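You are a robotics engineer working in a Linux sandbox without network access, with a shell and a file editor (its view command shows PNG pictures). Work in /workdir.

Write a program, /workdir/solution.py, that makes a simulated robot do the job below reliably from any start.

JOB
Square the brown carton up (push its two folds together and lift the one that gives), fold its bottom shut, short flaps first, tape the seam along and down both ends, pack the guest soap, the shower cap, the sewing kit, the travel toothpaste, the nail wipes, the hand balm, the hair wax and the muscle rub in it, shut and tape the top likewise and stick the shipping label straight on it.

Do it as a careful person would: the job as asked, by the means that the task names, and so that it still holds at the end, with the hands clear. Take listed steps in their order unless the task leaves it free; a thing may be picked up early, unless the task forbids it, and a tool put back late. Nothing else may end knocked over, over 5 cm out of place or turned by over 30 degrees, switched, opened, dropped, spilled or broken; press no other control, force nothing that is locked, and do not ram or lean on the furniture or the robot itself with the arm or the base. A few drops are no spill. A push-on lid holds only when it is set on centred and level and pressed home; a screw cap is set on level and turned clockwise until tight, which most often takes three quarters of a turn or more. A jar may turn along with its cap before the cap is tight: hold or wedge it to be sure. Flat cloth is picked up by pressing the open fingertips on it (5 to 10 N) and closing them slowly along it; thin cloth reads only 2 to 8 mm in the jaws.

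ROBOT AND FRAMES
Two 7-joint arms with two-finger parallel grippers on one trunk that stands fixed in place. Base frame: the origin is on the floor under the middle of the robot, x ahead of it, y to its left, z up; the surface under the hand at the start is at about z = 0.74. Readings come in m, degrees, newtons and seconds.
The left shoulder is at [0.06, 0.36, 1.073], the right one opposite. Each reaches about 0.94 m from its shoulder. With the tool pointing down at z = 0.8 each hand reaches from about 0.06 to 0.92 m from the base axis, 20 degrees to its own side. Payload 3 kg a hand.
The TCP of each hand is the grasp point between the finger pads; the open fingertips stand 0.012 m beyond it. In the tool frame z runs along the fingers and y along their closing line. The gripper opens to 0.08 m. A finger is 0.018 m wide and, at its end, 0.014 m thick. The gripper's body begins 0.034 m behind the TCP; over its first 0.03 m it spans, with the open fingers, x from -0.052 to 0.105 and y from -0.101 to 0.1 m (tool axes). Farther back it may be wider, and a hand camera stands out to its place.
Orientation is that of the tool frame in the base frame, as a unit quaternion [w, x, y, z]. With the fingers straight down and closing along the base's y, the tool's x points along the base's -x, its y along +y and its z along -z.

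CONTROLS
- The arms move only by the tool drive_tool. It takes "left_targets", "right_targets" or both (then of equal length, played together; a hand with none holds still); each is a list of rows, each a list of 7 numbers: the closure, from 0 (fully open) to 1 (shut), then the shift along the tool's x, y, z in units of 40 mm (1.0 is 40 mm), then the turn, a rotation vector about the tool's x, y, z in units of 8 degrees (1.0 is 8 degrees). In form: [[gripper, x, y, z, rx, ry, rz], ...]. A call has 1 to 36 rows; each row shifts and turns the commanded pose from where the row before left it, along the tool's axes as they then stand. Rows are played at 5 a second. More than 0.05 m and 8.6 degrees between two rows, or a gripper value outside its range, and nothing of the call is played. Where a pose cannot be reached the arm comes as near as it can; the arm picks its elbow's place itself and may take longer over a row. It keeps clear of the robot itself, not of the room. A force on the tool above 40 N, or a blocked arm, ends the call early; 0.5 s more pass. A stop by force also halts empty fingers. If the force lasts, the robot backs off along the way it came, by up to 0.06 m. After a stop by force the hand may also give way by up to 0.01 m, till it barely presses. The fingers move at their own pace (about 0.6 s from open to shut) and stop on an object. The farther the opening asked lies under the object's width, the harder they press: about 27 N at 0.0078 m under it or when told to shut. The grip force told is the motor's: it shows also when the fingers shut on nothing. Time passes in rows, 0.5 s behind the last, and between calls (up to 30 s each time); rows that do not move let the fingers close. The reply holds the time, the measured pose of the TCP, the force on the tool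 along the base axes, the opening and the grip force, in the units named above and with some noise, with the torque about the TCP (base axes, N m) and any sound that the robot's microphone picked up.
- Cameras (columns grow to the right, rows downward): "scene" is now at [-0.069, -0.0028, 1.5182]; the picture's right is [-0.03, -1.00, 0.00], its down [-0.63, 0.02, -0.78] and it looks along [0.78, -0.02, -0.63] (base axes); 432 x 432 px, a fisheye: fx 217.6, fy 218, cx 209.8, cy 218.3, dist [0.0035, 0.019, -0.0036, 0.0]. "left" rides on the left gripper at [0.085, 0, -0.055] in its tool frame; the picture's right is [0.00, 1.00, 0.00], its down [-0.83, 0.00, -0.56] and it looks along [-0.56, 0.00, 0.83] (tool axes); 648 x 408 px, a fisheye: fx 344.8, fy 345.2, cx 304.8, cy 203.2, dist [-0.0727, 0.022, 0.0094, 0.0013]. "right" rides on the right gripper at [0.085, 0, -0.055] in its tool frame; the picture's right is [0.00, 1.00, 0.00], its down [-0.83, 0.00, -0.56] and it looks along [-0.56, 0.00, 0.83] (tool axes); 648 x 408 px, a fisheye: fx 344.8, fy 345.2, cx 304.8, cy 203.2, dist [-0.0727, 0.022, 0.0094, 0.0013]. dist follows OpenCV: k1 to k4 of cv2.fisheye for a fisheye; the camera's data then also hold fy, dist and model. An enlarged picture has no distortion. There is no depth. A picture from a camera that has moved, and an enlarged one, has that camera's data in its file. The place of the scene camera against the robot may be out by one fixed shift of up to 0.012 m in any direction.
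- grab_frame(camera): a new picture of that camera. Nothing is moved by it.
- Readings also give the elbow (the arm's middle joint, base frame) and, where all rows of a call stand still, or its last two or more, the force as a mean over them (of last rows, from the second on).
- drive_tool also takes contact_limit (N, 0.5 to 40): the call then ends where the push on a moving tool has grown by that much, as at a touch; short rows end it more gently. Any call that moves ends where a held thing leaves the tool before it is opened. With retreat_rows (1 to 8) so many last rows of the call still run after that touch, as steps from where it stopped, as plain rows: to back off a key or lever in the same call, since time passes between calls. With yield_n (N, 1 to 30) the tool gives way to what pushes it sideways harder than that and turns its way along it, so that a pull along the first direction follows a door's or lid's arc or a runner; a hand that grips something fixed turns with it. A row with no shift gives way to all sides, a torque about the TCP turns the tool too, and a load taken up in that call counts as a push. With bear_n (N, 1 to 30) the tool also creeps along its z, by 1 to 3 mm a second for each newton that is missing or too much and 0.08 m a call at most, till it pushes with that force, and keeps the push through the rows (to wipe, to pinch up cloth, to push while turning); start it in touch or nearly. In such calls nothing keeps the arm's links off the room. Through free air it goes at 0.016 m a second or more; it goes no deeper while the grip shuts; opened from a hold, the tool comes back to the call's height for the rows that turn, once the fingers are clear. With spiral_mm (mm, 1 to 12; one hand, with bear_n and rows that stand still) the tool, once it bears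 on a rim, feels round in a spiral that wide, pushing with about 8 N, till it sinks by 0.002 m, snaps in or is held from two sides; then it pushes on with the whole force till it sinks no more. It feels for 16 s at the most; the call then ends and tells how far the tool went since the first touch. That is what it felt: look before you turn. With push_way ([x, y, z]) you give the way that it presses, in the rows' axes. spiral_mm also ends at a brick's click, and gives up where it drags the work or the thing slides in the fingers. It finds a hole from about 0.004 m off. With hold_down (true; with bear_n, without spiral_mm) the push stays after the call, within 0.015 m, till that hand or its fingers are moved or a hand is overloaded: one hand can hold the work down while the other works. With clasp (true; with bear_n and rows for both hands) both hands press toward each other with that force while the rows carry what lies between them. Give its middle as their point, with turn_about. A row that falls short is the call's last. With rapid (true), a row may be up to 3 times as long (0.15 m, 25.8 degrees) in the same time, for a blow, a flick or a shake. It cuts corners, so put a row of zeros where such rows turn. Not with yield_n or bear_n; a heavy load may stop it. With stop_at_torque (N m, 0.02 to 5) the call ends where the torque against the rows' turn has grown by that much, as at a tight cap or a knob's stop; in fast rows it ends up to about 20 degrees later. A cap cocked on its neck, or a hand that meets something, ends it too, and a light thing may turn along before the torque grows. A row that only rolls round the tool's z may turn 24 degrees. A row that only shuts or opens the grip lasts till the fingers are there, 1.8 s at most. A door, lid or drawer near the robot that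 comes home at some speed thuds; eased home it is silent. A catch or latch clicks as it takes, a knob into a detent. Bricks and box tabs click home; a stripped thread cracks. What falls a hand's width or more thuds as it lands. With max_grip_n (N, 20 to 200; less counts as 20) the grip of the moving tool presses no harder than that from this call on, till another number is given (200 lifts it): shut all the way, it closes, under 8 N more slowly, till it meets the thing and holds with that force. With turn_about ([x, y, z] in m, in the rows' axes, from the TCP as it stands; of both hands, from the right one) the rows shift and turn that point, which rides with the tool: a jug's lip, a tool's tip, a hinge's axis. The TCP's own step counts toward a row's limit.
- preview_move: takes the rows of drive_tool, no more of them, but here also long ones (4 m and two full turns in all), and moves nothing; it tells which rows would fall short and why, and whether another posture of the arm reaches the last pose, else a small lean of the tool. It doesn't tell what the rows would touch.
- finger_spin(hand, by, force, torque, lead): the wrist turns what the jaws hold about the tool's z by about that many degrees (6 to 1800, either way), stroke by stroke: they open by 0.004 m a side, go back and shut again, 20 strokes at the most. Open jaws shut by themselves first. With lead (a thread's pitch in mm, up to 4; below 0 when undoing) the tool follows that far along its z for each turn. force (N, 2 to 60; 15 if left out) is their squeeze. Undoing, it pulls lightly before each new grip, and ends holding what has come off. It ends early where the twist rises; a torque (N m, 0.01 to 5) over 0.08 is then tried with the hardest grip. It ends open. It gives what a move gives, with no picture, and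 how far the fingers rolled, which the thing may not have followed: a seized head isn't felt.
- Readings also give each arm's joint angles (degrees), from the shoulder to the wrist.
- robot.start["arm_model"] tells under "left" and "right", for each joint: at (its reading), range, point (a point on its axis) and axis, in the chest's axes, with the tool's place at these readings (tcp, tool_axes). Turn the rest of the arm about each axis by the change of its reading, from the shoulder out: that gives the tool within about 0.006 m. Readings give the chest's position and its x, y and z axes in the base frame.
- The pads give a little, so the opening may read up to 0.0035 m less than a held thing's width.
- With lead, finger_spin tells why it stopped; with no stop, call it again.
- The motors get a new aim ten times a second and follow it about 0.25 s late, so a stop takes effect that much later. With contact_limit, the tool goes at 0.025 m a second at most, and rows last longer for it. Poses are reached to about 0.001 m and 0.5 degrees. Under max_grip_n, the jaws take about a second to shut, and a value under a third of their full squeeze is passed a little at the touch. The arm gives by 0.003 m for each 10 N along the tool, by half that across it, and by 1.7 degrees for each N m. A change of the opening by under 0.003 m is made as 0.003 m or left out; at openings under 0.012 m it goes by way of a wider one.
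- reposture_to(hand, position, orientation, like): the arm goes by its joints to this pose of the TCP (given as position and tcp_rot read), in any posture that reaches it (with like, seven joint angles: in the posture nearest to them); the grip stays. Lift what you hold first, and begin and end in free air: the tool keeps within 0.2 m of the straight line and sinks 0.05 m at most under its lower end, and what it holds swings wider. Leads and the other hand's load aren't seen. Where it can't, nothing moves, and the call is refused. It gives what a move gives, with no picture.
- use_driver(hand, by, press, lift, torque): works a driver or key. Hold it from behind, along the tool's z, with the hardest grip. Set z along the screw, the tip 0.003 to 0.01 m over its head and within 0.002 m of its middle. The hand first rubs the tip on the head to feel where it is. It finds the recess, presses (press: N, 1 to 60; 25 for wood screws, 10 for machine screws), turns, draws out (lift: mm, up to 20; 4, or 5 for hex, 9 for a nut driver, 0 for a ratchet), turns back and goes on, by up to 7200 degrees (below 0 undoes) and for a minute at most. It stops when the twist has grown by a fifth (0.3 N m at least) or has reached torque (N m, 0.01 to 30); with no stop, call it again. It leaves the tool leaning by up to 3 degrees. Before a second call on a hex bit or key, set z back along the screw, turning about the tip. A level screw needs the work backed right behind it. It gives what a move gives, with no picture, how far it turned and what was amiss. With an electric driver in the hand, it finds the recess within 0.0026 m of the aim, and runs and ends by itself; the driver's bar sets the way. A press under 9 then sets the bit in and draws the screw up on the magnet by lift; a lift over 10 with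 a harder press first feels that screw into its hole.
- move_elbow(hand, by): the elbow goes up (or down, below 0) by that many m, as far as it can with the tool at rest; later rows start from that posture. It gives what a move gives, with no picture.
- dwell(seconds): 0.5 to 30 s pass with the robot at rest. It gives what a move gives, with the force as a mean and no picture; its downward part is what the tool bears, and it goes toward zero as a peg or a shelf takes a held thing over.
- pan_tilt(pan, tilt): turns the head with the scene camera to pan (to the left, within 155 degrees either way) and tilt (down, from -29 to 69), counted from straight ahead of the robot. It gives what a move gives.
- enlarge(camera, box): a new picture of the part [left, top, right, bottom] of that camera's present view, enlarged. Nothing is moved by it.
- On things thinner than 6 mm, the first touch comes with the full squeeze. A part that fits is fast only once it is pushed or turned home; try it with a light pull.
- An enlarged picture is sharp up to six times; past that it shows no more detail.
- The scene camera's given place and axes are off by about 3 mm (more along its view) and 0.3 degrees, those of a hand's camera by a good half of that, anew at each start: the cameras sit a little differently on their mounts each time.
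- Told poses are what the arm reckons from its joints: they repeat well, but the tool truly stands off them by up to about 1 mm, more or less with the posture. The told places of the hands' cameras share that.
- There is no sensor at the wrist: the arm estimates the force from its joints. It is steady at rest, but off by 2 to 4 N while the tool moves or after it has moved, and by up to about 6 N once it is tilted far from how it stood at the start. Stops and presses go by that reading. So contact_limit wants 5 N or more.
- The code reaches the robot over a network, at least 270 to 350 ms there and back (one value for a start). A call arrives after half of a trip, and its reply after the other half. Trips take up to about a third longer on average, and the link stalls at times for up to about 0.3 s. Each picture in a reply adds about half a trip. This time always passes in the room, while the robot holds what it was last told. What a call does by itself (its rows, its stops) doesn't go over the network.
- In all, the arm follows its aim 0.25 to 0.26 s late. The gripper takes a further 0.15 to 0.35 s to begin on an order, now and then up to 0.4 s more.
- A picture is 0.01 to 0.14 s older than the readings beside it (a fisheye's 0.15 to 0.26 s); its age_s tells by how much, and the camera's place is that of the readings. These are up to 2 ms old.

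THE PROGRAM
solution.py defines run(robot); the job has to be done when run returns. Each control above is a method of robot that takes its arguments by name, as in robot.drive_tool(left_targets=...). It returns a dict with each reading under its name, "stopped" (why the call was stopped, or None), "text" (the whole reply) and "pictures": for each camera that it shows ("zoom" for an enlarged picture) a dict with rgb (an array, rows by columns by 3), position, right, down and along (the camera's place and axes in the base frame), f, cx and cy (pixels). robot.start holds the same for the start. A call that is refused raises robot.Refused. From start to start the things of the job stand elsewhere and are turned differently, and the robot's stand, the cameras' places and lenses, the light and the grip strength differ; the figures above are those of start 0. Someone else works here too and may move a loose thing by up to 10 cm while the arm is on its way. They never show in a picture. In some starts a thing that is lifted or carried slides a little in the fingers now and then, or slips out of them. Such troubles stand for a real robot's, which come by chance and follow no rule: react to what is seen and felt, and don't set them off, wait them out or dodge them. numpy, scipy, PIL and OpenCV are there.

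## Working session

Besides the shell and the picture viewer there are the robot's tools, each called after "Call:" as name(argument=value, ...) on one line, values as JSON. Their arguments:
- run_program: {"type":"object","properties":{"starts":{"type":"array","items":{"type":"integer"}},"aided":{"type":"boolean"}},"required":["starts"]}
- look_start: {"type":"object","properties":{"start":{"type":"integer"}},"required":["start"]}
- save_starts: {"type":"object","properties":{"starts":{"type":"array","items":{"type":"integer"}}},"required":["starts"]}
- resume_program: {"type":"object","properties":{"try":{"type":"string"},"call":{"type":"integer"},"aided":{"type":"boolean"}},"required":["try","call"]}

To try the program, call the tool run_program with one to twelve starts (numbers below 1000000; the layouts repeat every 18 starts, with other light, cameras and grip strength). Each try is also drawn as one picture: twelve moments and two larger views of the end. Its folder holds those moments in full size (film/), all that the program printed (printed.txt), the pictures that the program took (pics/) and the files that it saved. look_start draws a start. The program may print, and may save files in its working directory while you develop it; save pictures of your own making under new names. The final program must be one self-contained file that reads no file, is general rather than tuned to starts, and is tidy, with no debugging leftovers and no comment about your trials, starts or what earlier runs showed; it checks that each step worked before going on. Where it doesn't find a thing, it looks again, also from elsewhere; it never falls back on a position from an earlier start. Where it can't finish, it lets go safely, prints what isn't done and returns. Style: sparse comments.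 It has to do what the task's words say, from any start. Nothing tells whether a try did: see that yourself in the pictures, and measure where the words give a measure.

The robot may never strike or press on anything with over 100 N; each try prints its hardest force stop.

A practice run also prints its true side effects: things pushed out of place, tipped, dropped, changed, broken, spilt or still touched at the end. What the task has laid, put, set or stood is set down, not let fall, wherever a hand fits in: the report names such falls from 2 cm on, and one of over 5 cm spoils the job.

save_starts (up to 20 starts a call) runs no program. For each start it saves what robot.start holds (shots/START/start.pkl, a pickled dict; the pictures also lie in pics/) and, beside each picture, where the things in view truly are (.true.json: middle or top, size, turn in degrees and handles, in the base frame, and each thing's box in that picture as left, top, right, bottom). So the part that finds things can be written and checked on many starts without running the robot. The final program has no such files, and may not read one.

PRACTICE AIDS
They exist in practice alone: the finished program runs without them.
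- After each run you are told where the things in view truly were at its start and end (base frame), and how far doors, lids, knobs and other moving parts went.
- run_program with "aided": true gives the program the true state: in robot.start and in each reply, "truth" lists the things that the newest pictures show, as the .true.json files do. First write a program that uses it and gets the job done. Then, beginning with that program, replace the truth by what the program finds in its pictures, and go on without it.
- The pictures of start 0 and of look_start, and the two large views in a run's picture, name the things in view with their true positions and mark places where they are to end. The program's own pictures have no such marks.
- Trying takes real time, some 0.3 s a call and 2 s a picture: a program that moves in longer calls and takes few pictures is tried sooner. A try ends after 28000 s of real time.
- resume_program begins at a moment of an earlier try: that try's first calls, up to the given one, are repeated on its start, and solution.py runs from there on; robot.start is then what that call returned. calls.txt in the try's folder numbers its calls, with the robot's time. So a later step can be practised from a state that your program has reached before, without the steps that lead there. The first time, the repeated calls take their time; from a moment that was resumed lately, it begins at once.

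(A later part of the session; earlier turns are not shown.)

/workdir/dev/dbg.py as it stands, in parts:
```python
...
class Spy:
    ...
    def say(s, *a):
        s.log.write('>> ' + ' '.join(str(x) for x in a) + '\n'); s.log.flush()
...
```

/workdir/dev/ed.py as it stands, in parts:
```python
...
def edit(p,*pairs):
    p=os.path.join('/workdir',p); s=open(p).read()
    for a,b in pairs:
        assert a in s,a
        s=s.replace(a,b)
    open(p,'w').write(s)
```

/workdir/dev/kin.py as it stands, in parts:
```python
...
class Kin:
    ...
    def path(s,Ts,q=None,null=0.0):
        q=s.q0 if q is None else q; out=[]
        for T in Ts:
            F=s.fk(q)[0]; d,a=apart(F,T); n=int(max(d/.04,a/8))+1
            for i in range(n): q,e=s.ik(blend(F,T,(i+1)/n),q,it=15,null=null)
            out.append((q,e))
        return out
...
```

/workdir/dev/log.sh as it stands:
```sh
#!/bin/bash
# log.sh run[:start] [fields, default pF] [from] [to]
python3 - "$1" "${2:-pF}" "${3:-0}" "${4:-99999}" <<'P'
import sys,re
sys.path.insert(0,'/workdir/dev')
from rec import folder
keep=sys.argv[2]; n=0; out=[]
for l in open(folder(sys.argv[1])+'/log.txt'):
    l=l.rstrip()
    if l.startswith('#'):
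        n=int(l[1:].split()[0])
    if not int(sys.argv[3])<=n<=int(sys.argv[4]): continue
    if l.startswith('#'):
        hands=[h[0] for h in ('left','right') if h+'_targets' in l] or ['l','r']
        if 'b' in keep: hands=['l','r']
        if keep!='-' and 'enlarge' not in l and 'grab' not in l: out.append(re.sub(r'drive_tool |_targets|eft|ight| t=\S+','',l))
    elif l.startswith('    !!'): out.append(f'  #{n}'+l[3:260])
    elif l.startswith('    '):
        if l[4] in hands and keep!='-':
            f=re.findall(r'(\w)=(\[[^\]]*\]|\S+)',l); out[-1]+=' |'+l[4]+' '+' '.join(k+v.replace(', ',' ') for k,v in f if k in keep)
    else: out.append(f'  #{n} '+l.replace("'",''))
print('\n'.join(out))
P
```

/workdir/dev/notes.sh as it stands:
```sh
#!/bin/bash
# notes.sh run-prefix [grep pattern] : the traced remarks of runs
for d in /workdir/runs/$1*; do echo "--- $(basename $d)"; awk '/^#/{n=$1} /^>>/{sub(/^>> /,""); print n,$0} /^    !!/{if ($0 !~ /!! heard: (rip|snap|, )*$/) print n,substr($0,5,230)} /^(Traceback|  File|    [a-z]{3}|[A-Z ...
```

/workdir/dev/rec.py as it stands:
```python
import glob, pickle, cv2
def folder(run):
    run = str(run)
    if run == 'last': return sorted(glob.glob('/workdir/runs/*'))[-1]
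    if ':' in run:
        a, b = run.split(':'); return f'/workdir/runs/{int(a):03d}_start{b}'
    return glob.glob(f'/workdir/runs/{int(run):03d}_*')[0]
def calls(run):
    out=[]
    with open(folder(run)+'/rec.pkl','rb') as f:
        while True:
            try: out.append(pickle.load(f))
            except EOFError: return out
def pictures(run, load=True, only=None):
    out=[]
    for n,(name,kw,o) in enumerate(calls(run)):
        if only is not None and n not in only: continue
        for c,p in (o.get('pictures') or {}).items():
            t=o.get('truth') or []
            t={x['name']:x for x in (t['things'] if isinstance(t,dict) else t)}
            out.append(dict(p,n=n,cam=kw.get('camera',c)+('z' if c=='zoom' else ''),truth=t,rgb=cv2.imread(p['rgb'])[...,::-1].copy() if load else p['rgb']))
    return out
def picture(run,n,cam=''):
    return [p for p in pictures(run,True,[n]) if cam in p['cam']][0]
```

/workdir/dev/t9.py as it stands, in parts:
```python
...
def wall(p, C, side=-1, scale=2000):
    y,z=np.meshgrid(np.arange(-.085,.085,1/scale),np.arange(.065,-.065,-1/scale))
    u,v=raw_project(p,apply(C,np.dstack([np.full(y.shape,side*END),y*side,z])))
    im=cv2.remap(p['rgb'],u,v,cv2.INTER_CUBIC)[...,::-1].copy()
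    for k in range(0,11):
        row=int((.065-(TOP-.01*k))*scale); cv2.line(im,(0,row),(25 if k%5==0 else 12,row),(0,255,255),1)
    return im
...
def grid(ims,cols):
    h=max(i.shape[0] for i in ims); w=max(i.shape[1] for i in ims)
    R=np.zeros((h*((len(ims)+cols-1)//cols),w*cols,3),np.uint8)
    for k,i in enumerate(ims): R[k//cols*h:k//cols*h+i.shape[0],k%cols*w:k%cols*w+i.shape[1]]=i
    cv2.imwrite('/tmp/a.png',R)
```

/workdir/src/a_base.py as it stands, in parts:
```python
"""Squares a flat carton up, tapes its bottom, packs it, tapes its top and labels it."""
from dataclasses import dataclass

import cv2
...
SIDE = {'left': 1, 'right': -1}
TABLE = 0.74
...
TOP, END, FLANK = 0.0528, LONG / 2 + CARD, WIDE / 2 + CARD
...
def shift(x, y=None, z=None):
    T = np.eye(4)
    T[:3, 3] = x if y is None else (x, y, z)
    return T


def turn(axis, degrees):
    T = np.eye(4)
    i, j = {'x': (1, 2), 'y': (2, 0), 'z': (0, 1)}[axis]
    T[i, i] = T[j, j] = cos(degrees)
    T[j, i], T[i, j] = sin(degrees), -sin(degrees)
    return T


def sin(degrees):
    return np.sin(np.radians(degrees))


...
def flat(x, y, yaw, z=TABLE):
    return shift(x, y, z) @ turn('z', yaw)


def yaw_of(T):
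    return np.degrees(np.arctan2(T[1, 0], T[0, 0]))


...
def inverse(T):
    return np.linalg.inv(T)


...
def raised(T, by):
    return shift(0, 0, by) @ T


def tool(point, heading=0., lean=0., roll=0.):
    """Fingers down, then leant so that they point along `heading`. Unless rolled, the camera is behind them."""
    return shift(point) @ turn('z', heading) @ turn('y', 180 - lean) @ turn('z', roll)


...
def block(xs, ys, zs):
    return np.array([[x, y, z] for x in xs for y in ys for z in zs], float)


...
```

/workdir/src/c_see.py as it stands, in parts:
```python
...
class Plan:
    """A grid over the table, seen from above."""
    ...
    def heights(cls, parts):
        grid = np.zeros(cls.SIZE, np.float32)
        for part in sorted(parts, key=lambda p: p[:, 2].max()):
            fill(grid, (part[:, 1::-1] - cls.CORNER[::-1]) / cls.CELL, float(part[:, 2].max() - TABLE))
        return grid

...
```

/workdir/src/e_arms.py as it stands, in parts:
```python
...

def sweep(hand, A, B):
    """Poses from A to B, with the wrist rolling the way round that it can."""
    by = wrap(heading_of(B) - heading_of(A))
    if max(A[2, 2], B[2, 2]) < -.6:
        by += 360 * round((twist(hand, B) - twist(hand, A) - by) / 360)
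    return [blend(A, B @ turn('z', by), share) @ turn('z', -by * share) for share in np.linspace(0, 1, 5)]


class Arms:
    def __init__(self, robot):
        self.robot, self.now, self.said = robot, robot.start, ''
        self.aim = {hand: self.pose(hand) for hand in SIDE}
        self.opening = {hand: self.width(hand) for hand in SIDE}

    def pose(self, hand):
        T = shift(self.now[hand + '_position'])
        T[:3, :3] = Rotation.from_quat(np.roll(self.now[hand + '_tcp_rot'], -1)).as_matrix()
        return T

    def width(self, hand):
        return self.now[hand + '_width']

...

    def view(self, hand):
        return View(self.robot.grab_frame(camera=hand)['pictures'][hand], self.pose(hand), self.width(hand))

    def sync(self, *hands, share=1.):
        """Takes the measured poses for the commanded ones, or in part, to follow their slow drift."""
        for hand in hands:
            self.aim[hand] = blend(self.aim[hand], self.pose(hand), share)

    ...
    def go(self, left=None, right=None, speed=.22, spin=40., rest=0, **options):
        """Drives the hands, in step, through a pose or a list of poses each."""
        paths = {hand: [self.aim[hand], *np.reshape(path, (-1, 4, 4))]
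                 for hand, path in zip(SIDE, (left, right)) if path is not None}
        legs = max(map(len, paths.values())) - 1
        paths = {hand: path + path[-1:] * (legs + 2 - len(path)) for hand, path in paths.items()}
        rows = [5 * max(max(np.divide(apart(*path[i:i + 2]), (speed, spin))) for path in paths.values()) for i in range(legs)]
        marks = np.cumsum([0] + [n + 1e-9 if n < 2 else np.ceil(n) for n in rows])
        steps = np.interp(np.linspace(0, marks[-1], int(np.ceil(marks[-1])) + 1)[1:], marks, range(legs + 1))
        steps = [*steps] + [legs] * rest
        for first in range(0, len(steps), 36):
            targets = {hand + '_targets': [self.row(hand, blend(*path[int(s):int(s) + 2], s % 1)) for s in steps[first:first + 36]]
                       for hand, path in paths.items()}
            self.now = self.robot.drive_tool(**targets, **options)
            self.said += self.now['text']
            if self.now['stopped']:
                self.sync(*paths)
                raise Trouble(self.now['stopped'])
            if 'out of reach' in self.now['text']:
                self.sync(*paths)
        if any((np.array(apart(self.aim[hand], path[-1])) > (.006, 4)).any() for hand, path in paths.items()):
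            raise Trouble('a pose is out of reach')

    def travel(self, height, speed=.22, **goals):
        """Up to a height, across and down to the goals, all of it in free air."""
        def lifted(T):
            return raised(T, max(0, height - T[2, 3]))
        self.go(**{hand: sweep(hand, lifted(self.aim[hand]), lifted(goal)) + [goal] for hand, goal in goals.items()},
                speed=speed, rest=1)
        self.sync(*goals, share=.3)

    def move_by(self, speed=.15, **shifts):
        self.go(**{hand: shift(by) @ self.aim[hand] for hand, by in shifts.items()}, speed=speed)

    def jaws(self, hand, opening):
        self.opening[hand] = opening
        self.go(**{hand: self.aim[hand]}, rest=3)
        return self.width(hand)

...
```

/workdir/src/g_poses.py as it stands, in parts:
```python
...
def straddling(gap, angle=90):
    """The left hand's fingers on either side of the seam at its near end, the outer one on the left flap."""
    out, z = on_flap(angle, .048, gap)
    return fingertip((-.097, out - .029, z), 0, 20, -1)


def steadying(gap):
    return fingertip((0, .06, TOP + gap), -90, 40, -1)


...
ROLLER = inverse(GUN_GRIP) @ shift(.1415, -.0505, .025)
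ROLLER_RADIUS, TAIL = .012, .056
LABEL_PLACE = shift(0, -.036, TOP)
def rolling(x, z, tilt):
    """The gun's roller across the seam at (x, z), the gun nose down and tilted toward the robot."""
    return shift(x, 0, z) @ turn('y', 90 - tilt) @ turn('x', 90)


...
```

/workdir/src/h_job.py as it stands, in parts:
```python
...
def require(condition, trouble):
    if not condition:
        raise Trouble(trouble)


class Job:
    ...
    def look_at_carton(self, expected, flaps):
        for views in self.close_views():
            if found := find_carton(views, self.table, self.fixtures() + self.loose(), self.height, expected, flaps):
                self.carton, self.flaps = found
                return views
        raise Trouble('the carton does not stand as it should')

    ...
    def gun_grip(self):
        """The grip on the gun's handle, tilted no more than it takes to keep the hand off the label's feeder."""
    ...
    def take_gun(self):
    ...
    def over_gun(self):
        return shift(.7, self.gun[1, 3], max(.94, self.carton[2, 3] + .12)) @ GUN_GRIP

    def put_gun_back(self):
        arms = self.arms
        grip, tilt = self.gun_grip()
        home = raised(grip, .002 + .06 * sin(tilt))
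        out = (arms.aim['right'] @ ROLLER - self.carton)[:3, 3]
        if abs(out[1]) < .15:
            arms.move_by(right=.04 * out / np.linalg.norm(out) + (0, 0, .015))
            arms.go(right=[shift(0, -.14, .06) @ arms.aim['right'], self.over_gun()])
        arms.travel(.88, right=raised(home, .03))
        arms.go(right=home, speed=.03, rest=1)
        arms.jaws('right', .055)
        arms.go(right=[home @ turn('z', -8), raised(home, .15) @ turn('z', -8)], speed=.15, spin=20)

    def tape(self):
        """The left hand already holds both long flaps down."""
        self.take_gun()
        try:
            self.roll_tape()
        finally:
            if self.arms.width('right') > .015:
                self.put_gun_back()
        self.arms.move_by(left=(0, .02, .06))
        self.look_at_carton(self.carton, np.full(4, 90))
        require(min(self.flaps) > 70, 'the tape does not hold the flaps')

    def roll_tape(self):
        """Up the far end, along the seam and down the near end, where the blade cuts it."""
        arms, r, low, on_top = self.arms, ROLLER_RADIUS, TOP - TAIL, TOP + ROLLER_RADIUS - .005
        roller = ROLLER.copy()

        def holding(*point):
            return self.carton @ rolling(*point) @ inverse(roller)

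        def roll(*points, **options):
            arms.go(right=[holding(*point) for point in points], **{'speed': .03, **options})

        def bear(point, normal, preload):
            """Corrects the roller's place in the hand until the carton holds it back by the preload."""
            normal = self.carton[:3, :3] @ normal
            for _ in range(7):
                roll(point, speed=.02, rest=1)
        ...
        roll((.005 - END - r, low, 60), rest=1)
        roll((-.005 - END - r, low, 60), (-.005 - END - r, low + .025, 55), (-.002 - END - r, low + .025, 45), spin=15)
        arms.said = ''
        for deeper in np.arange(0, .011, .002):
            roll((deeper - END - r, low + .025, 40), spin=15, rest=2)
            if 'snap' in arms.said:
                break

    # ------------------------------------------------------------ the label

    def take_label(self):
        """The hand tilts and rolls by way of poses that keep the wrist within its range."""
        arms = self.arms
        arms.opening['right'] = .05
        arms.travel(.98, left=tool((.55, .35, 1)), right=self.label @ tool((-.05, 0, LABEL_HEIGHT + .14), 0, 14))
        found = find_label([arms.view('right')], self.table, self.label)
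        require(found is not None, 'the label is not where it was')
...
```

Call:
resume_program(try="062_start36", call=366, aided=true)

```text
start 36: the program ran to its end; ended at 905 s after 30 calls; force stops 0; side effects: parcel back top is still touched; parcel front top is still touched; parcel gun is still touched; guest soap was let fall 4 cm into its place; shower cap was let fall 4 cm into its place; sewing kit was let fall 3 cm into its place; picture: runs/063_start36/film.png
truly, at the start (base frame, m): brown carton middle [0.705, -0.065, 0.742], turned -90.0 degrees; guest soap middle [0.743, 0.089, 0.753], turned -78.0 degrees; brown carton inside top [0.66, -0.065, 0.818], turned -90.0 degrees; shower cap middle [0.892, 0.056, 0.752], turned -82.0 degrees; sewing kit middle [0.665, 0.206, 0.751], turned -174.0 degrees; travel toothpaste middle [0.646, 0.279, 0.753], turned -151.0 degrees; nail wipes middle [0.892, 0.207, 0.755], turned -92.0 degrees; hand balm middle [0.542, 0.24, 0.758], turned 175.0 degrees; hair wax middle [0.739, 0.333, 0.758], turned 73.0 degrees; muscle rub middle [0.878, -0.027, 0.758], turned 172.0 degrees; shipping label middle [0.795, -0.555, 0.815], turned -90.0 degrees; brown carton back bottom flap middle [0.616, -0.215, 0.751], turned to 0.0 degrees (shut 90.0, open 0.0); brown carton back wall middle [0.705, -0.215, 0.751], turned to 178.0 degrees (shut 90.0, open 0.0); brown carton front bottom flap middle [0.616, -0.065, 0.742], turned to 0.0 degrees (shut 90.0, open 0.0); red tape gun middle [0.719, -0.421, 0.769], turned 2.0 degrees; brown carton left bottom flap middle [0.62, -0.03, 0.748], turned to 0.0 degrees (shut 90.0, open 0.0)
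truly, at the end (base frame, m): brown carton middle [0.635, 0.075, 0.792], turned 1.0 degrees; guest soap middle [0.641, -0.024, 0.756], turned 3.0 degrees; brown carton inside top [0.637, -0.001, 0.748], turned 1.0 degrees; shower cap middle [0.712, -0.02, 0.759], turned 4.0 degrees; sewing kit middle [0.569, -0.027, 0.758], turned 2.0 degrees; travel toothpaste middle [0.688, -0.029, 0.784], turned -179.0 degrees; nail wipes middle [0.594, -0.03, 0.784], turned -177.0 degrees; hand balm middle [0.692, 0.024, 0.765], turned -138.0 degrees; hair wax middle [0.645, 0.022, 0.761], turned 127.0 degrees; muscle rub middle [0.588, 0.02, 0.765], turned -103.0 degrees; shipping label middle [0.795, -0.555, 0.815], turned -90.0 degrees; brown carton left top flap middle [0.566, -0.001, 0.839], turned to 90.0 degrees (shut 90.0, open 0.0); brown carton left wall middle [0.528, -0.004, 0.792], turned to 87.5 degrees (shut 90.0, open 0.0); red tape gun middle [0.834, -0.004, 1.04], turned 39.0 degrees; brown carton front top flap middle [0.636, 0.037, 0.843], turned to 90.3 degrees (shut 90.0, open 0.0); brown carton back top flap middle [0.644, -0.04, 0.843], turned to 90.3 degrees (shut 90.0, open 0.0)
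truly, parts that move: brown carton back bottom flap turns from 90 (shut) to 0 (open) degrees: 0 at the start, 0 to 90.3 on the way, 89.8 at the end; brown carton back wall turns from 90 (shut) to 0 (open) degrees: 178 at the start, 45 to 178 on the way, 92.5 at the end; brown carton front bottom flap turns from 90 (shut) to 0 (open) degrees: 0 at the start, -0.5 to 90.3 on the way, 89.8 at the end; brown carton left bottom flap turns from 90 (shut) to 0 (open) degrees: 0 at the start, 0 to 163.8 on the way, 89.7 at the end; brown carton back top flap turns from 90 (shut) to 0 (open) degrees: 0 at the start, -140 to 90.3 on the way, 90.3 at the end; brown carton left wall turns from 90 (shut) to 0 (open) degrees: 2 at the start, 2 to 135 on the way, 87.5 at the end; brown carton left top flap turns from 90 (shut) to 0 (open) degrees: 0 at the start, 0 to 107.7 on the way, 90 at the end; brown carton front top flap turns from 90 (shut) to 0 (open) degrees: 0 at the start, -137.5 to 90.3 on the way, 90.3 at the end
```

```bash
cd /workdir; grep '^>>' runs/063_start36/log.txt
```

```text
>> -0.05 -0.6/3/0.25 | 8.0/9/-0.60 | 74:7.5/7/-0.72 | 68:7.5/6/-0.75 | 62:7.2/6/-0.83 | 56:6.7/7/-0.67 | 50:7.1/7/-0.60 | 44:6.9/9/-0.76 | 38:7.0/9/-0.73 | 32:6.7/8/-0.68 | 26:6.5/7/-0.76 | 20:6.4/8/-0.63 | 14:6.4/8/-0.77 | off -1.6/2/0.22
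>> 0 -1.1/1/0.24 | 5.5/6/-0.32 rip | 74:4.9/5/-0.47 | 68:4.9/5/-0.51 | 62:5.0/4/-0.54 rip | 56:5.0/6/-0.48 | 50:4.7/7/-0.41 snap, rip | 44:4.7/7/-0.50 | 38:4.2/6/-0.41 rip | 32:4.6/6/-0.44 | 26:4.5/6/-0.46 | 20:4.4/7/-0.52 rip | 14:4.6/6/-0.37 | off -2.4/2/0.26
>> up -2.0/2/0.42
```

```bash
cd /workdir
dev/log.sh 061:36 pFwg 88 99 | cut -c1-250; dev/log.sh 062:38 pFwg 240 250 | cut -c1-250; grep -l "left the tool" runs/*/log.txt; for r in 061_start36 061_start37 061_start38 061_start52 062_start36 062_start37 062_start38 062_start52; do echo $r $(grep -c '>> at ' runs/$r/log.txt); done
```

```text
#88 l=17 r=17 |l p[0.6471 0.1615 0.7782] F[0.0 -0.2 -1.9] w0.0601 g0.1 |r p[0.6489 -0.2403 0.7809] F[0.9 1.8 0.9] w0.0604 g0.0
#89 l=6 r=6 |l p[0.6467 0.1609 0.7533] F[0.3 0.3 0.5] w0.0601 g0.1 |r p[0.6498 -0.2414 0.7555] F[0.6 -0.2 0.5] w0.0604 g0.1
#90 l=6 r=6 |l p[0.6487 0.1534 0.7533] F[0.1 29.4 0.7] w0.0601 g0.2 |r p[0.6502 -0.2345 0.7537] F[1.7 -30.0 1.8] w0.0604 g0.3
#91 l=19 r=19 |l p[0.6472 0.1631 0.7538] F[0.0 15.6 -5.2] w0.0601 g0.1 |r p[0.6502 -0.2157 0.8347] F[1.0 -17.8 3.3] w0.0604 g0.4
#92 l=20 r=20 |l p[0.6488 0.1658 0.7754] F[0.4 3.6 -2.3] w0.0601 g0.1 |r p[0.6522 -0.2143 0.8637] F[0.7 -3.0 1.7] w0.0604 g0.3
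  #92 !! stopped in row 6 (left hand): the force on the tool passed its limit at 47 N (the readings are from after the stop); the commanded pose is now the measured one
  #92 >> TROUBLE in bend_open stopped in row 6 (left hand): the force on the tool passed its limit at 47 N (the readings are from after the stop); the commanded pose is now the measured one
  #92 >> == let_go t=215.8
#93 l=1 r=1 |l p[0.6483 0.1655 0.786] F[1.6 3.0 -3.1] w0.0601 g0.0 |r p[0.6522 -0.2145 0.8739] F[0.2 -3.5 0.6] w0.0604 g0.1
#94 l=8 r=8 |l p[0.6492 0.1708 1.0012] F[-0.1 11.2 -2.3] w0.0601 g0.0 |r p[0.6526 -0.2197 0.9995] F[0.1 -12.6 -1.2] w0.0604 g0.1
  #94 >> == look_again t=219.3
#95 l=15 r=15 |l p[0.6587 0.3297 1.1106] F[-0.5 0.0 -0.7] w0.08 g0.2 |r p[0.6595 -0.1802 1.1105] F[1.1 -1.6 1.6] w0.08 g0.1
  #95 !! heard: thud
#98 l=8 r=8 |l p[0.66 0.08 1.111] F[0.1 0.5 -1.4] w0.08 g0.0 |r p[0.6588 -0.4799 1.1104] F[1.8 1.4 1.6] w0.08 g0.1
#240 l=4 |l p[0.652 0.0236 0.8133] F[0.1 -1.0 2.3] w0.0512 g0.0
#241 l=5 |l p[0.6518 0.0233 0.9595] F[-0.1 -0.7 -0.5] w0.0512 g0.1
  #241 >> == put_in muscle rub t=570.2
#242 l=21 |l p[0.8124 0.1761 0.8315] F[-0.1 1.0 -0.5] w0.0641 g0.1
#244 l=4 |l p[0.8065 0.1752 0.8023] F[0.2 0.3 0.7] w0.0641 g0.1
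#245 l=1 contact_limit=12 |l p[0.806 0.175 0.7727] F[-1.3 0.5 -0.3] w0.0641 g0.0
  #245 >> at muscle rub left lean 0 (-5.5 -3.8 -0.0)
#246 l=4 |l p[0.8059 0.1751 0.7726] F[-1.3 0.6 -0.4] w0.039 g21.2
#247 l=14 |l p[0.7201 0.1137 0.9598] F[-0.5 0.5 -0.8] w0.0151 g0.1
  #247 !! heard: thud | stopped in row 9 (left hand): the held thing left the tool; the commanded pose is now the measured one
  #247 >> TROUBLE in put_in stopped in row 9 (left hand): the held thing left the tool; the commanded pose is now the measured one
  #247 >> == let_go t=584.3
#248 l=9 |l p[0.8058 0.1753 0.7914] F[-0.3 0.5 -0.4] w0.0 g17.0
#249 l=4 |l p[0.8066 0.1753 0.7728] F[0.2 0.4 0.7] w0.0 g16.5
#250 l=1 r=1 |l p[0.8064 0.175 0.7831] F[-0.2 0.2 0.1] w0.0 g16.6 |r p[0.5002 -0.4498 1.0605] F[-0.3 -1.2 0.1] w0.0527 g0.0
runs/050_start36/log.txt
runs/050_start37/log.txt
runs/061_start37/log.txt
runs/062_start36/log.txt
runs/062_start38/log.txt
061_start36 8
061_start37 10
061_start38 4
061_start52 5
062_start36 18
062_start37 17
062_start38 12
062_start52 13
```

```bash
cd /workdir; for r in 050_start36 050_start37 061_start37 062_start36; do echo "== $r"; n=$(awk '/^#/{n=substr($1,2)} /left the tool/{print n; exit}' runs/$r/log.txt); dev/log.sh $(echo $r | sed 's/_start/:/') pFwg $((n-3)) $((n+2)) | cut -c1-260; dev/notes.sh $r 'goods' | head -4 | cut -c1-200; done; dev/notes.sh 062_start38 | tail -14 | cut -c1-220
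```

```text
== 050_start36
#256 l=4 |l p[0.7364 0.3322 0.8022] F[-0.9 1.0 -0.8] w0.0639 g0.0
#257 l=1 contact_limit=12 |l p[0.7367 0.3322 0.7722] F[1.1 0.0 -0.5] w0.0639 g0.0
  #257 >> at hair wax left lean 0 (-2.0 -0.5 -0.0)
#258 l=4 |l p[0.7367 0.3323 0.7723] F[1.0 -0.2 -0.3] w0.0391 g27.7
#259 l=14 |l p[0.7026 0.2113 0.9604] F[-0.2 1.1 -0.4] w0.0 g22.5
  #259 !! heard: thud | stopped in row 9 (left hand): the held thing left the tool; the commanded pose is now the measured one
  #259 >> TROUBLE in put_in stopped in row 9 (left hand): the held thing left the tool; the commanded pose is now the measured one
  #259 >> == let_go t=633.0
#260 l=1 r=1 |l p[0.7026 0.2117 0.9698] F[-0.5 0.7 -1.1] w0.0 g21.8 |r p[0.5003 -0.4491 1.0592] F[-0.1 -0.7 0.4] w0.0 g22.4
#261 l=1 r=1 |l p[0.7024 0.212 0.9996] F[0.2 -0.6 -1.9] w0.0 g22.2 |r p[0.4999 -0.4492 1.0597] F[-0.5 -1.0 1.4] w0.0 g21.5
  #261 >> == look_again t=635.1
--- 050_start36
#6 goods soap(-0.3 -1.8 0.0)  cap(-2.3 -1.2 1.0)  kit(-2.5 -1.3 -0.8) aste(-0.5 -2.7 1.2) ipes(-2.3 -1.2 1.4) balm(-2.0 -3.0 -0.0)  wax(-1.5 -2.5 -0.0)  rub(-0.5 -0.5 -0.0)
#267 goods  wax(-1.5 -3.0 -0.0)  rub(-1.0 0.5 -0.0)
== 050_start37
#28 l=4 |l p[0.6552 0.2725 0.8026] F[-0.7 -0.4 0.0] w0.0633 g0.1
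#29 l=1 contact_limit=12 |l p[0.6553 0.2725 0.7729] F[-0.6 -1.9 0.9] w0.0633 g0.0
  #29 >> at hand balm left lean 0 (-1.8 2.1 0.0)
#30 l=4 |l p[0.6551 0.2725 0.7727] F[-0.8 -1.8 0.8] w0.0389 g20.2
#31 l=8 |l p[0.6533 0.2783 0.8786] F[-0.3 -0.1 0.4] w0.0 g14.9
  #31 !! stopped in row 4 (left hand): the held thing left the tool; the commanded pose is now the measured one
  #31 >> TROUBLE in make_room stopped in row 4 (left hand): the held thing left the tool; the commanded pose is now the measured one
  #31 >> == let_go t=60.2
#32 l=1 r=1 |l p[0.6538 0.2784 0.8886] F[-0.6 -1.2 -0.9] w0.0 g14.7 |r p[0.5003 -0.4501 1.0599] F[-0.6 -2.5 -0.8] w0.08 g0.1
#33 l=4 r=4 |l p[0.6537 0.2787 0.999] F[-0.4 -0.5 0.3] w0.0 g14.7 |r p[0.5004 -0.45 1.0604] F[-0.2 -1.3 2.0] w0.08 g0.1
  #33 >> == look_again t=62.9
--- 050_start37
#6 goods soap(-1.5 0.0 0.9)  cap(-2.5 0.5 -1.1)  kit(2.0 1.5 -1.1) aste(-0.8 1.2 0.6) ipes(0.3 1.5 0.5) balm(-2.0 -0.0 0.0)  wax(-1.0 0.5 -0.0)  rub(-1.3 0.0 0.0)
#39 goods soap(-1.5 0.3 0.9)  cap(-3.0 -0.7 -3.0)  kit(1.0 2.0 0.0) aste(-1.0 1.0 1.0) ipes(0.0 1.2 0.1) balm(-1.3 -0.3 -0.0)  wax(-3.0 0.0 -0.0)  rub(-1.5 1.5 0.0)
#62 goods soap(-1.5 -0.5 1.6)  cap(-2.5 -0.2 2.2)  kit(2.0 1.0 0.0) aste(-1.0 1.7 0.4) ipes(0.3 1.8 0.3) balm(-2.8 1.0 0.0)  wax(-3.0 -0.5 -0.0)  rub(-1.5 1.2 -0.0)
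== 061_start37
#46 l=4 |l p[0.7826 0.2467 0.7939] F[0.2 -0.9 0.5] w0.0661 g0.1
#47 l=1 contact_limit=12 |l p[0.7827 0.247 0.7638] F[0.9 -0.4 -0.6] w0.0661 g0.0
  #47 >> at guest soap left lean 0 (-0.1 1.5 0.9)
#48 l=4 |l p[0.7828 0.2471 0.7639] F[1.0 -0.2 -0.4] w0.0416 g20.2
#49 l=10 |l p[0.7872 0.2382 0.8669] F[-0.2 -0.3 0.5] w0.0 g15.4
  #49 !! stopped in row 7 (left hand): the held thing left the tool; the commanded pose is now the measured one
  #49 >> TROUBLE in make_room stopped in row 7 (left hand): the held thing left the tool; the commanded pose is now the measured one
  #49 >> == let_go t=95.5
#50 l=1 r=1 |l p[0.7873 0.2383 0.8767] F[0.0 -0.3 0.5] w0.0 g15.3 |r p[0.5002 -0.4502 1.06] F[0.5 -2.2 1.1] w0.08 g0.2
#51 l=5 r=5 |l p[0.787 0.2385 0.9996] F[-0.8 -0.6 0.8] w0.0 g15.8 |r p[0.5004 -0.4502 1.0602] F[0.6 -2.5 1.2] w0.08 g0.0
  #51 >> == look_again t=98.3
--- 061_start37
#6 goods soap(-1.5 0.0 0.9)  cap(-4.0 -0.2 -0.8)  kit(2.0 1.3 -0.2) aste(-1.0 1.2 2.5) ipes(0.0 1.0 2.4) balm(-2.0 -0.0 0.0)  wax(-1.2 0.5 -0.0)  rub(-1.8 -0.2 -0.0)
#57 goods soap(-1.3 -0.0 0.9)  cap(-3.0 -0.7 0.0)  kit(1.8 0.8 -0.2) aste(-0.8 1.5 0.8) ipes(-0.7 1.5 0.1) balm(-2.5 0.0 -0.0)  wax(-2.2 -0.8 0.0)  rub(-2.0 1.0 0.0)
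#201 goods soap(-3.0 -1.0 -0.4)  cap(-2.0 0.0 0.4)  kit(2.0 -1.5 1.5) aste(-1.5 1.5 1.5) ipes(-1.5 0.5 1.4) balm(-2.5 -0.5 0.0)  wax(-2.5 0.0 0.0)  rub(-2.0 0.3 0.0)
== 062_start36
#37 l=4 |l p[0.7417 0.0891 0.794] F[0.1 0.0 -0.1] w0.0646 g0.1
#38 l=1 contact_limit=12 |l p[0.7411 0.0897 0.7643] F[0.7 0.8 1.3] w0.0646 g0.1
  #38 >> at guest soap left lean 0 (-1.4 0.4 0.0)
#39 l=4 |l p[0.7412 0.0896 0.7643] F[0.6 1.3 1.0] w0.0415 g27.7
#40 l=14 |l p[0.7519 0.1273 0.8803] F[-0.9 -0.6 -1.0] w0.0 g21.7
  #40 !! stopped in row 5 (left hand): the held thing left the tool; the commanded pose is now the measured one
  #40 >> TROUBLE in make_room stopped in row 5 (left hand): the held thing left the tool; the commanded pose is now the measured one
  #40 >> == let_go t=78.7
#41 l=1 r=1 |l p[0.751 0.127 0.8902] F[-0.3 0.3 -2.4] w0.0 g21.9 |r p[0.5001 -0.4509 1.0595] F[-0.2 -1.4 0.3] w0.08 g0.0
#42 l=4 r=4 |l p[0.7511 0.1276 0.9994] F[1.1 1.1 -0.5] w0.0 g21.6 |r p[0.5002 -0.451 1.0598] F[0.0 -1.7 0.1] w0.08 g0.1
  #42 >> == look_again t=81.4
--- 062_start36
#6 goods soap(-0.5 -2.0 1.3)  cap(-3.0 -1.0 1.0)  kit(-2.3 -1.5 0.8) aste(-1.0 -3.2 0.8) ipes(-3.0 -2.0 0.3) balm(-2.8 -3.0 0.0)  wax(-2.0 -2.5 0.0)  rub(-1.0 1.2 -0.0)
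#48 goods soap(-1.0 -3.0 0.5)  cap(-2.8 -1.2 2.9)  kit(-3.5 -3.0 0.0) aste(-1.0 -3.5 0.0) ipes(-2.5 -2.0 2.2) balm(-1.2 -2.7 0.0)  wax(-1.5 -2.8 -0.0)  rub(-0.8 0.0 -0.0)
#88 goods soap(-1.7 -3.0 0.0)  cap(-2.5 -0.5 1.0)  kit(-3.5 -3.0 2.1) aste(-0.8 -3.0 0.0) ipes(-2.7 -2.0 0.2) balm(-1.2 -2.8 -0.0)  wax(-1.5 -2.5 -0.0)  rub(0.5 -1.5 -0.0)
#365 TROUBLE in pack the goods cannot be reached
TROUBLE in pack the goods cannot be reached
#365 == let_go t=741.1
#367 == look_again t=744.9
#373 goods 
#379 goods 
#385 goods  rub(3.2 -2.0 0.0)
#389 carton [0.6463 0.0007] 0.1 (2.8 1.3 1.1) z=0.792 [ -2.  -3. -72. -75.] true {f: -73, b: -73, l: 0}
#389 == pack t=774.5
#389 TROUBLE in pack the goods cannot be reached
TROUBLE in pack the goods cannot be reached
#389 == let_go t=774.5
#391 END t= 778.1
END t= 778.1
```

```bash
cd /workdir; cat dev/ed.py; python3 - <<'P'
import sys; sys.path.insert(0,'dev')
from ed import edit
edit('src/e_arms.py',
("self.robot, self.now, self.said = robot, robot.start, ''", "self.robot, self.now, self.sounds = robot, robot.start, []"),
("            self.said += self.now['text']\n", "            self.sounds += re.findall(r'\\w+', ' '.join(re.findall(r'^heard:(.*)', self.now['text'], re.M)))\n"),
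("    def view(self, hand):", "    def heard(self):\n        \"\"\"The sounds since this was last asked.\"\"\"\n        sounds, self.sounds = self.sounds, []\n        return sounds\n\n    def view(self, hand):"),
("def sweep(hand, A, B):", "def sweep(hand, A, B, count=5):"),
("np.linspace(0, 1, 5)]\n\n\nclass Arms", "np.linspace(0, 1, count)]\n\n\nclass Arms"))
edit('src/a_base.py', ("from dataclasses import dataclass\n", "import re\nfrom dataclasses import dataclass\n"))
edit('src/g_poses.py', ("ROLLER_RADIUS, TAIL = .012, .056", "ROLLER_RADIUS, TAIL = .012, .048"))
s=open('src/h_job.py').read()
a=s.index("    def put_gun_back(self):"); b=s.index("    # ------------------------------------------------------------ the label")
s=s[:a]+'''    def put_gun_back(self):
        arms = self.arms
        grip, tilt = self.gun_grip()
        home = raised(grip, .002 + .06 * sin(tilt))
        x, y, z = (inverse(self.carton) @ arms.aim['right'] @ ROLLER)[:3, 3]
        if abs(y) < .15:
            arms.move_by(right=(.015 if x > 0 else -.03, 0, .005))
            up = raised(arms.aim['right'], max(TOP + .04 - z, 0))
            arms.go(right=[up, shift(0, -.14, 0) @ up, self.over_gun()])
        arms.travel(.88, right=raised(home, .03))
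        arms.go(right=home, speed=.03, rest=1)
        arms.jaws('right', .055)
        arms.go(right=[home @ turn('z', -8), raised(home, .15) @ turn('z', -8)], speed=.15, spin=20)

    def tape(self):
        """The left hand already holds both long flaps down."""
        self.take_gun()
        try:
            self.roll_tape()
        finally:
            if self.arms.width('right') > .015:
                self.put_gun_back()
        self.arms.move_by(left=(0, .02, .06))
        self.look_at_carton(self.carton, np.full(4, 90))
        require(min(self.flaps) > 70, 'the tape does not hold the flaps')

    def roll_tape(self):
        """Up the far end, along the seam and down the near end, where the blade cuts it."""
        arms, roller = self.arms, ROLLER.copy()
        far, near, top, low = END + ROLLER_RADIUS, -END - ROLLER_RADIUS, TOP + ROLLER_RADIUS, TOP - TAIL

        def holding(*point):
            return self.carton @ rolling(*point) @ inverse(roller)

        def roll(*points, speed=.03, **options):
            arms.go(right=[holding(*point) for point in points], speed=speed, **options)

        def lag():
            return ((arms.pose('right') - arms.aim['right']) @ roller)[:3, 3]

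        def bear(point, normal, preload):
            """From free air on, corrects the roller's place in the hand until the carton holds it back by the preload."""
            normal, idle = self.carton[:3, :3] @ normal, lag()
            for _ in range(6):
                roll(point, speed=.02, rest=1)
                missing = preload - normal @ (lag() - idle)
                if abs(missing) < .0008:
                    return
                roller[:3, 3] += normal @ arms.aim['right'][:3, :3] * np.clip(1.2 * missing, -.006, .006)
            require(abs(missing) < .003, 'the tape gun does not meet the carton')

        def unrolled():
            sounds = arms.heard()
            return 'rip' in sounds and 'snap' not in sounds

        above = holding(far + .013, TOP + .05, 0)
        arms.go(right=[shift(0, -.15, 0) @ above, above], rest=1)
        arms.sync('right', share=.5)
        roll((far + .013, low, 0), speed=.1, rest=1)
        bear((far - .014, low, 0), (1, 0, 0), .01)
        roll((far - .014, low + .012, 0), speed=.02)
        require('rip' in arms.heard(), 'the tape does not stick to the far end')
        roll((far - .014, TOP - .006, 0), (far - .012, top, 0), (END - .006, top + .004, 0), (END - .014, top + .004, 0), speed=.02, rest=1)
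        whole = unrolled()
        bear((END - .014, top - .005, 0), (0, 0, 1), .0042)
        roll((END - .04, top - .005, 0))
        arms.go([self.carton @ straddling(.014), self.carton @ steadying(.01)])
        arms.go(self.carton @ steadying(-.008), speed=.03)
        roll((0, top - .005, 5), (.005 - END, top - .005, 10), speed=.04)
        whole &= unrolled()
        roll((-.006 - END, top + .002, 30), (near - .004, TOP + .004, 55), (near - .004, TOP - .013, 60), spin=20, rest=1)
        bear((near + .005, TOP - .013, 60), (-1, 0, 0), .0042)
        roll((near + .005, low + .02, 60), speed=.02)
        whole &= 'snap' not in arms.heard()
        roll((near + .005, low + .002, 60), speed=.02, rest=1)
        whole &= 'rip' in arms.heard()
        roll((near - .008, low + .002, 60), (near - .008, low + .008, 40), spin=15)
        for deeper in np.arange(-.002, .011, .002):
            roll((near + deeper, low + .008, 40), rest=2)
            if 'snap' in arms.heard():
                break
        require(whole, 'the tape does not lie in one piece')

'''+s[b:]
open('src/h_job.py','w').write(s)
P
cat > dev/x9.py <<'P'
def walls(r,j,tag):
    a=j.arms; C=j.carton
    a.opening.update(left=0,right=0)
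    a.travel(C[2,3]+.16,left=C@tool((-.2,.12,.15),-30), right=C@tool((.15,-.1,.11),150,-10))
    for h in SIDE: a.view(h)
    r.say('walls',tag,C[:3,3],yaw_of(C))
def setup(r,C,height,gun,label):
    j=Job(r); a=j.arms; a.opening.update(right=0,left=.058)
    j.carton,j.height,j.gun,j.label,j.spot=C,height,gun,label,flat(.645,0,0)
    j.table=Plan.heights([block((.52,1.08),(-.7,.45),[1])])>0
    return j
def finish(r,j):
    a=j.arms
    try: j.roll_tape()
    except Trouble as e: r.say('TROUBLE',e)
    j.put_gun_back(); a.move_by(left=(0,.02,.06)); j.look_at_carton(j.carton,np.full(4,90))
    r.say(j.flaps); walls(r,j,'')
def exp(r):
    finish(r,setup(r,flat(.6403,-.003,1,TABLE+TOP),TOP,flat(.719,-.421,2),flat(.795,-.555,0)))
P
dev/exp.sh x9.py
```

```text
import os
def edit(p,*pairs):
    p=os.path.join('/workdir',p); s=open(p).read()
    for a,b in pairs:
        assert a in s,a
        s=s.replace(a,b)
    open(p,'w').write(s)
```

Call:
resume_program(try="062_start36", call=366, aided=true)

```text
start 36: the program ran to its end; ended at 951 s after 37 calls; force stops 0; side effects: guest soap was let fall 4 cm into its place; shower cap was let fall 4 cm into its place; sewing kit was let fall 3 cm into its place; hair wax was let fall 4 cm into its place; picture: runs/064_start36/film.png
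truly, at the start (base frame, m): brown carton middle [0.705, -0.065, 0.742], turned -90.0 degrees; guest soap middle [0.743, 0.089, 0.753], turned -78.0 degrees; brown carton inside top [0.66, -0.065, 0.818], turned -90.0 degrees; shower cap middle [0.892, 0.056, 0.752], turned -82.0 degrees; sewing kit middle [0.665, 0.206, 0.751], turned -174.0 degrees; travel toothpaste middle [0.646, 0.279, 0.753], turned -151.0 degrees; nail wipes middle [0.892, 0.207, 0.755], turned -92.0 degrees; hand balm middle [0.542, 0.24, 0.758], turned 175.0 degrees; hair wax middle [0.739, 0.333, 0.758], turned 73.0 degrees; muscle rub middle [0.878, -0.027, 0.758], turned 172.0 degrees; shipping label middle [0.795, -0.555, 0.815], turned -90.0 degrees; brown carton back bottom flap middle [0.616, -0.215, 0.751], turned to 0.0 degrees (shut 90.0, open 0.0); brown carton back wall middle [0.705, -0.215, 0.751], turned to 178.0 degrees (shut 90.0, open 0.0); brown carton front bottom flap middle [0.616, -0.065, 0.742], turned to 0.0 degrees (shut 90.0, open 0.0); red tape gun middle [0.719, -0.421, 0.769], turned 2.0 degrees; brown carton left bottom flap middle [0.62, -0.03, 0.748], turned to 0.0 degrees (shut 90.0, open 0.0)
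truly, at the end (base frame, m): brown carton middle [0.635, 0.079, 0.792], turned 2.0 degrees; brown carton right top flap middle [0.714, 0.004, 0.839], turned to 90.0 degrees (shut 90.0, open 0.0); brown carton right wall middle [0.752, 0.007, 0.792], turned to 87.6 degrees (shut 90.0, open 0.0); brown carton back top flap middle [0.645, -0.036, 0.843], turned to 90.1 degrees (shut 90.0, open 0.0); brown carton back wall middle [0.646, -0.074, 0.792], turned to 92.4 degrees (shut 90.0, open 0.0); brown carton left top flap middle [0.567, 0.002, 0.839], turned to 90.0 degrees (shut 90.0, open 0.0); brown carton left wall middle [0.529, -0.001, 0.792], turned to 87.6 degrees (shut 90.0, open 0.0); brown carton front top flap middle [0.636, 0.041, 0.843], turned to 90.3 degrees (shut 90.0, open 0.0); leaflet middle [1.099, -0.15, 0.873], turned -90.0 degrees; red tape gun middle [0.718, -0.422, 0.769], turned 2.0 degrees
truly, parts that move: brown carton back bottom flap turns from 90 (shut) to 0 (open) degrees: 0 at the start, 0 to 0 on the way, 0 at the end; brown carton back wall turns from 90 (shut) to 0 (open) degrees: 178 at the start, 92.4 to 178 on the way, 92.4 at the end; brown carton front bottom flap turns from 90 (shut) to 0 (open) degrees: 0 at the start, 0 to 0 on the way, 0 at the end; brown carton left bottom flap turns from 90 (shut) to 0 (open) degrees: 0 at the start, 0 to 0 on the way, 0 at the end; brown carton left top flap turns from 90 (shut) to 0 (open) degrees: 90 at the start, 90 to 90 on the way, 90 at the end; brown carton left wall turns from 90 (shut) to 0 (open) degrees: 87.5 at the start, 87.5 to 87.6 on the way, 87.6 at the end; brown carton front top flap turns from 90 (shut) to 0 (open) degrees: 90.3 at the start, 90.3 to 90.3 on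 the way, 90.3 at the end; brown carton back top flap turns from 90 (shut) to 0 (open) degrees: 90.3 at the start, 90.1 to 90.3 on the way, 90.1 at the end
```

```bash
cd /workdir; dev/log.sh 064 pFM 0 99 | cut -c1-130; python3 - <<'P'
exec(open('/workdir/dev/t9.py').read())
P=[p for p in pictures('064') if p['n']>0][-2:]
C=flat(.6405,.003,2,TABLE+TOP)
ims=[cv2.resize(p['rgb'][...,::-1],None,fx=.8,fy=.8) for p in P]+[wall(P[0],C,-1),wall(P[1],C,1)]
grid(ims,2)
P
```

```text
#1 r=20 |r p[0.8134 -0.0024 1.0839] F[0.9 -0.4 -2.7] M[-0.09 0.34 0.15]
#2 r=6 |r p[0.8123 -0.0027 0.9837] F[1.4 -1.8 -1.8] M[-0.07 0.21 0.17]
#3 r=8 |r p[0.7876 -0.0033 0.9856] F[7.1 -0.4 -1.3] M[0.08 -0.59 0.27]
  #3 !! heard: rip
#4 r=2 |r p[0.7851 -0.0034 0.9864] F[8.4 0.0 -1.4] M[0.07 -0.85 0.21]
#5 r=2 |r p[0.784 -0.0037 0.9858] F[9.3 0.3 -1.7] M[0.07 -0.89 0.19]
#6 r=4 |r p[0.7833 -0.0038 0.9972] F[8.9 0.0 -5.4] M[0.08 -0.94 0.1]
  #6 !! heard: rip
#7 r=18 |r p[0.7694 -0.0042 1.0485] F[3.1 -0.1 -1.3] M[-0.22 0.17 0.3]
  #7 !! heard: rip
#8 r=4 |r p[0.7696 -0.0039 1.0425] F[2.5 -1.0 5.6] M[0.01 0.36 0.22]
#9 r=2 |r p[0.7695 -0.0037 1.0424] F[2.7 -1.0 7.0] M[-0.04 0.35 0.21]
#10 r=5 |r p[0.7443 -0.0053 1.0424] F[4.4 -1.2 7.6] M[-0.15 0.39 0.39]
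  #10 !! heard: rip
#11 l=13 |l p[0.6384 0.0565 0.8622] F[0.6 -1.3 -2.3] M[-0.19 -0.07 -0.06]
#12 l=3 |l p[0.6386 0.057 0.8593] F[-5.7 0.6 31.3] M[-0.1 0.36 -0.07]
#13 r=28 |r p[0.5288 -0.0084 1.0438] F[3.2 -0.1 6.2] M[-0.09 0.11 0.3]
  #13 !! heard: rip, rip, rip, rip, rip
#14 r=36 |r p[0.367 -0.0106 0.9521] F[2.4 -0.5 -2.8] M[-0.07 0.44 0.25]
#15 r=4 |r p[0.3729 -0.0113 0.9509] F[-5.0 -0.8 -2.5] M[0.03 1.0 0.29]
  #15 !! heard: rip
#16 r=2 |r p[0.3726 -0.0113 0.9514] F[-2.2 -0.7 -3.8] M[-0.03 0.91 0.3]
#17 r=4 |r p[0.372 -0.0111 0.9366] F[-0.9 0.3 -1.5] M[-0.12 0.94 0.37]
  #17 !! heard: rip
#18 r=6 |r p[0.3721 -0.01 0.9186] F[-0.8 -0.9 -1.3] M[-0.16 1.01 0.4]
  #18 !! heard: rip
#19 r=15 |r p[0.41 -0.0098 0.9685] F[2.0 0.7 -3.2] M[0.0 0.36 0.22]
#20 r=4 |r p[0.4159 -0.0098 0.9684] F[2.3 0.0 -2.1] M[-0.05 0.45 0.13]
#21 r=3 |r p[0.4179 -0.01 0.9686] F[2.2 -0.2 -2.7] M[-0.15 0.48 0.31]
#22 r=3 |r p[0.4191 -0.0096 0.9684] F[1.1 -0.5 -2.6] M[-0.16 0.69 0.17]
#23 r=3 |r p[0.4203 -0.0095 0.9691] F[-2.3 -0.9 -1.6] M[-0.15 0.8 0.18]
  #23 !! heard: snap
#24 r=2 |r p[0.3919 -0.0092 0.9739] F[4.0 -0.8 -3.2] M[0.01 0.42 0.49]
#25 r=19 |r p[0.657 -0.4394 0.9705] F[0.8 1.0 -2.5] M[-0.07 0.51 -0.05]
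#26 r=5 |r p[0.6757 -0.4418 0.802] F[1.2 1.7 -3.8] M[-0.34 0.53 0.01]
#27 r=7 |r p[0.6761 -0.4409 0.7715] F[1.3 -0.1 -1.8] M[0.04 0.36 0.08]
#28 r=4 |r p[0.6757 -0.4408 0.7711] F[1.5 0.8 -0.4] M[-0.13 0.37 -0.01]
#29 r=8 |r p[0.6763 -0.4401 0.9212] F[0.3 0.2 -1.9] M[0.01 0.14 -0.09]
#30 l=3 |l p[0.639 0.0781 0.9048] F[0.9 0.8 -2.3] M[-0.38 -0.14 -0.18]
#31 l=19 r=19 |l p[0.516 0.2206 1.0429] F[0.9 0.6 -0.5] M[-0.06 -0.01 -0.23] |r p[0.5164 -0.22 1.0518] F[0.8 0.8 1.1] M[-0.05 0.25
#32 reposture_to hand=l position=[0.5153, 0.22018, 1.04787] like=[21.0, -15, 0, 133.3, 0, 60.5, 35.7] orientation=[-0.000599994984
  #34 >> [90. 90. 90. 88.]
#35 l=23 r=23 |l p[0.4331 0.1123 0.9423] F[1.2 0.6 0.3] M[-0.08 0.16 0.16] |r p[0.7953 -0.0903 0.9036] F[0.8 0.4 1.3] M[-0.05 0.15
  #37 >> walls  [0.6393 0.0025 0.7928] 3.0000000000000004
```

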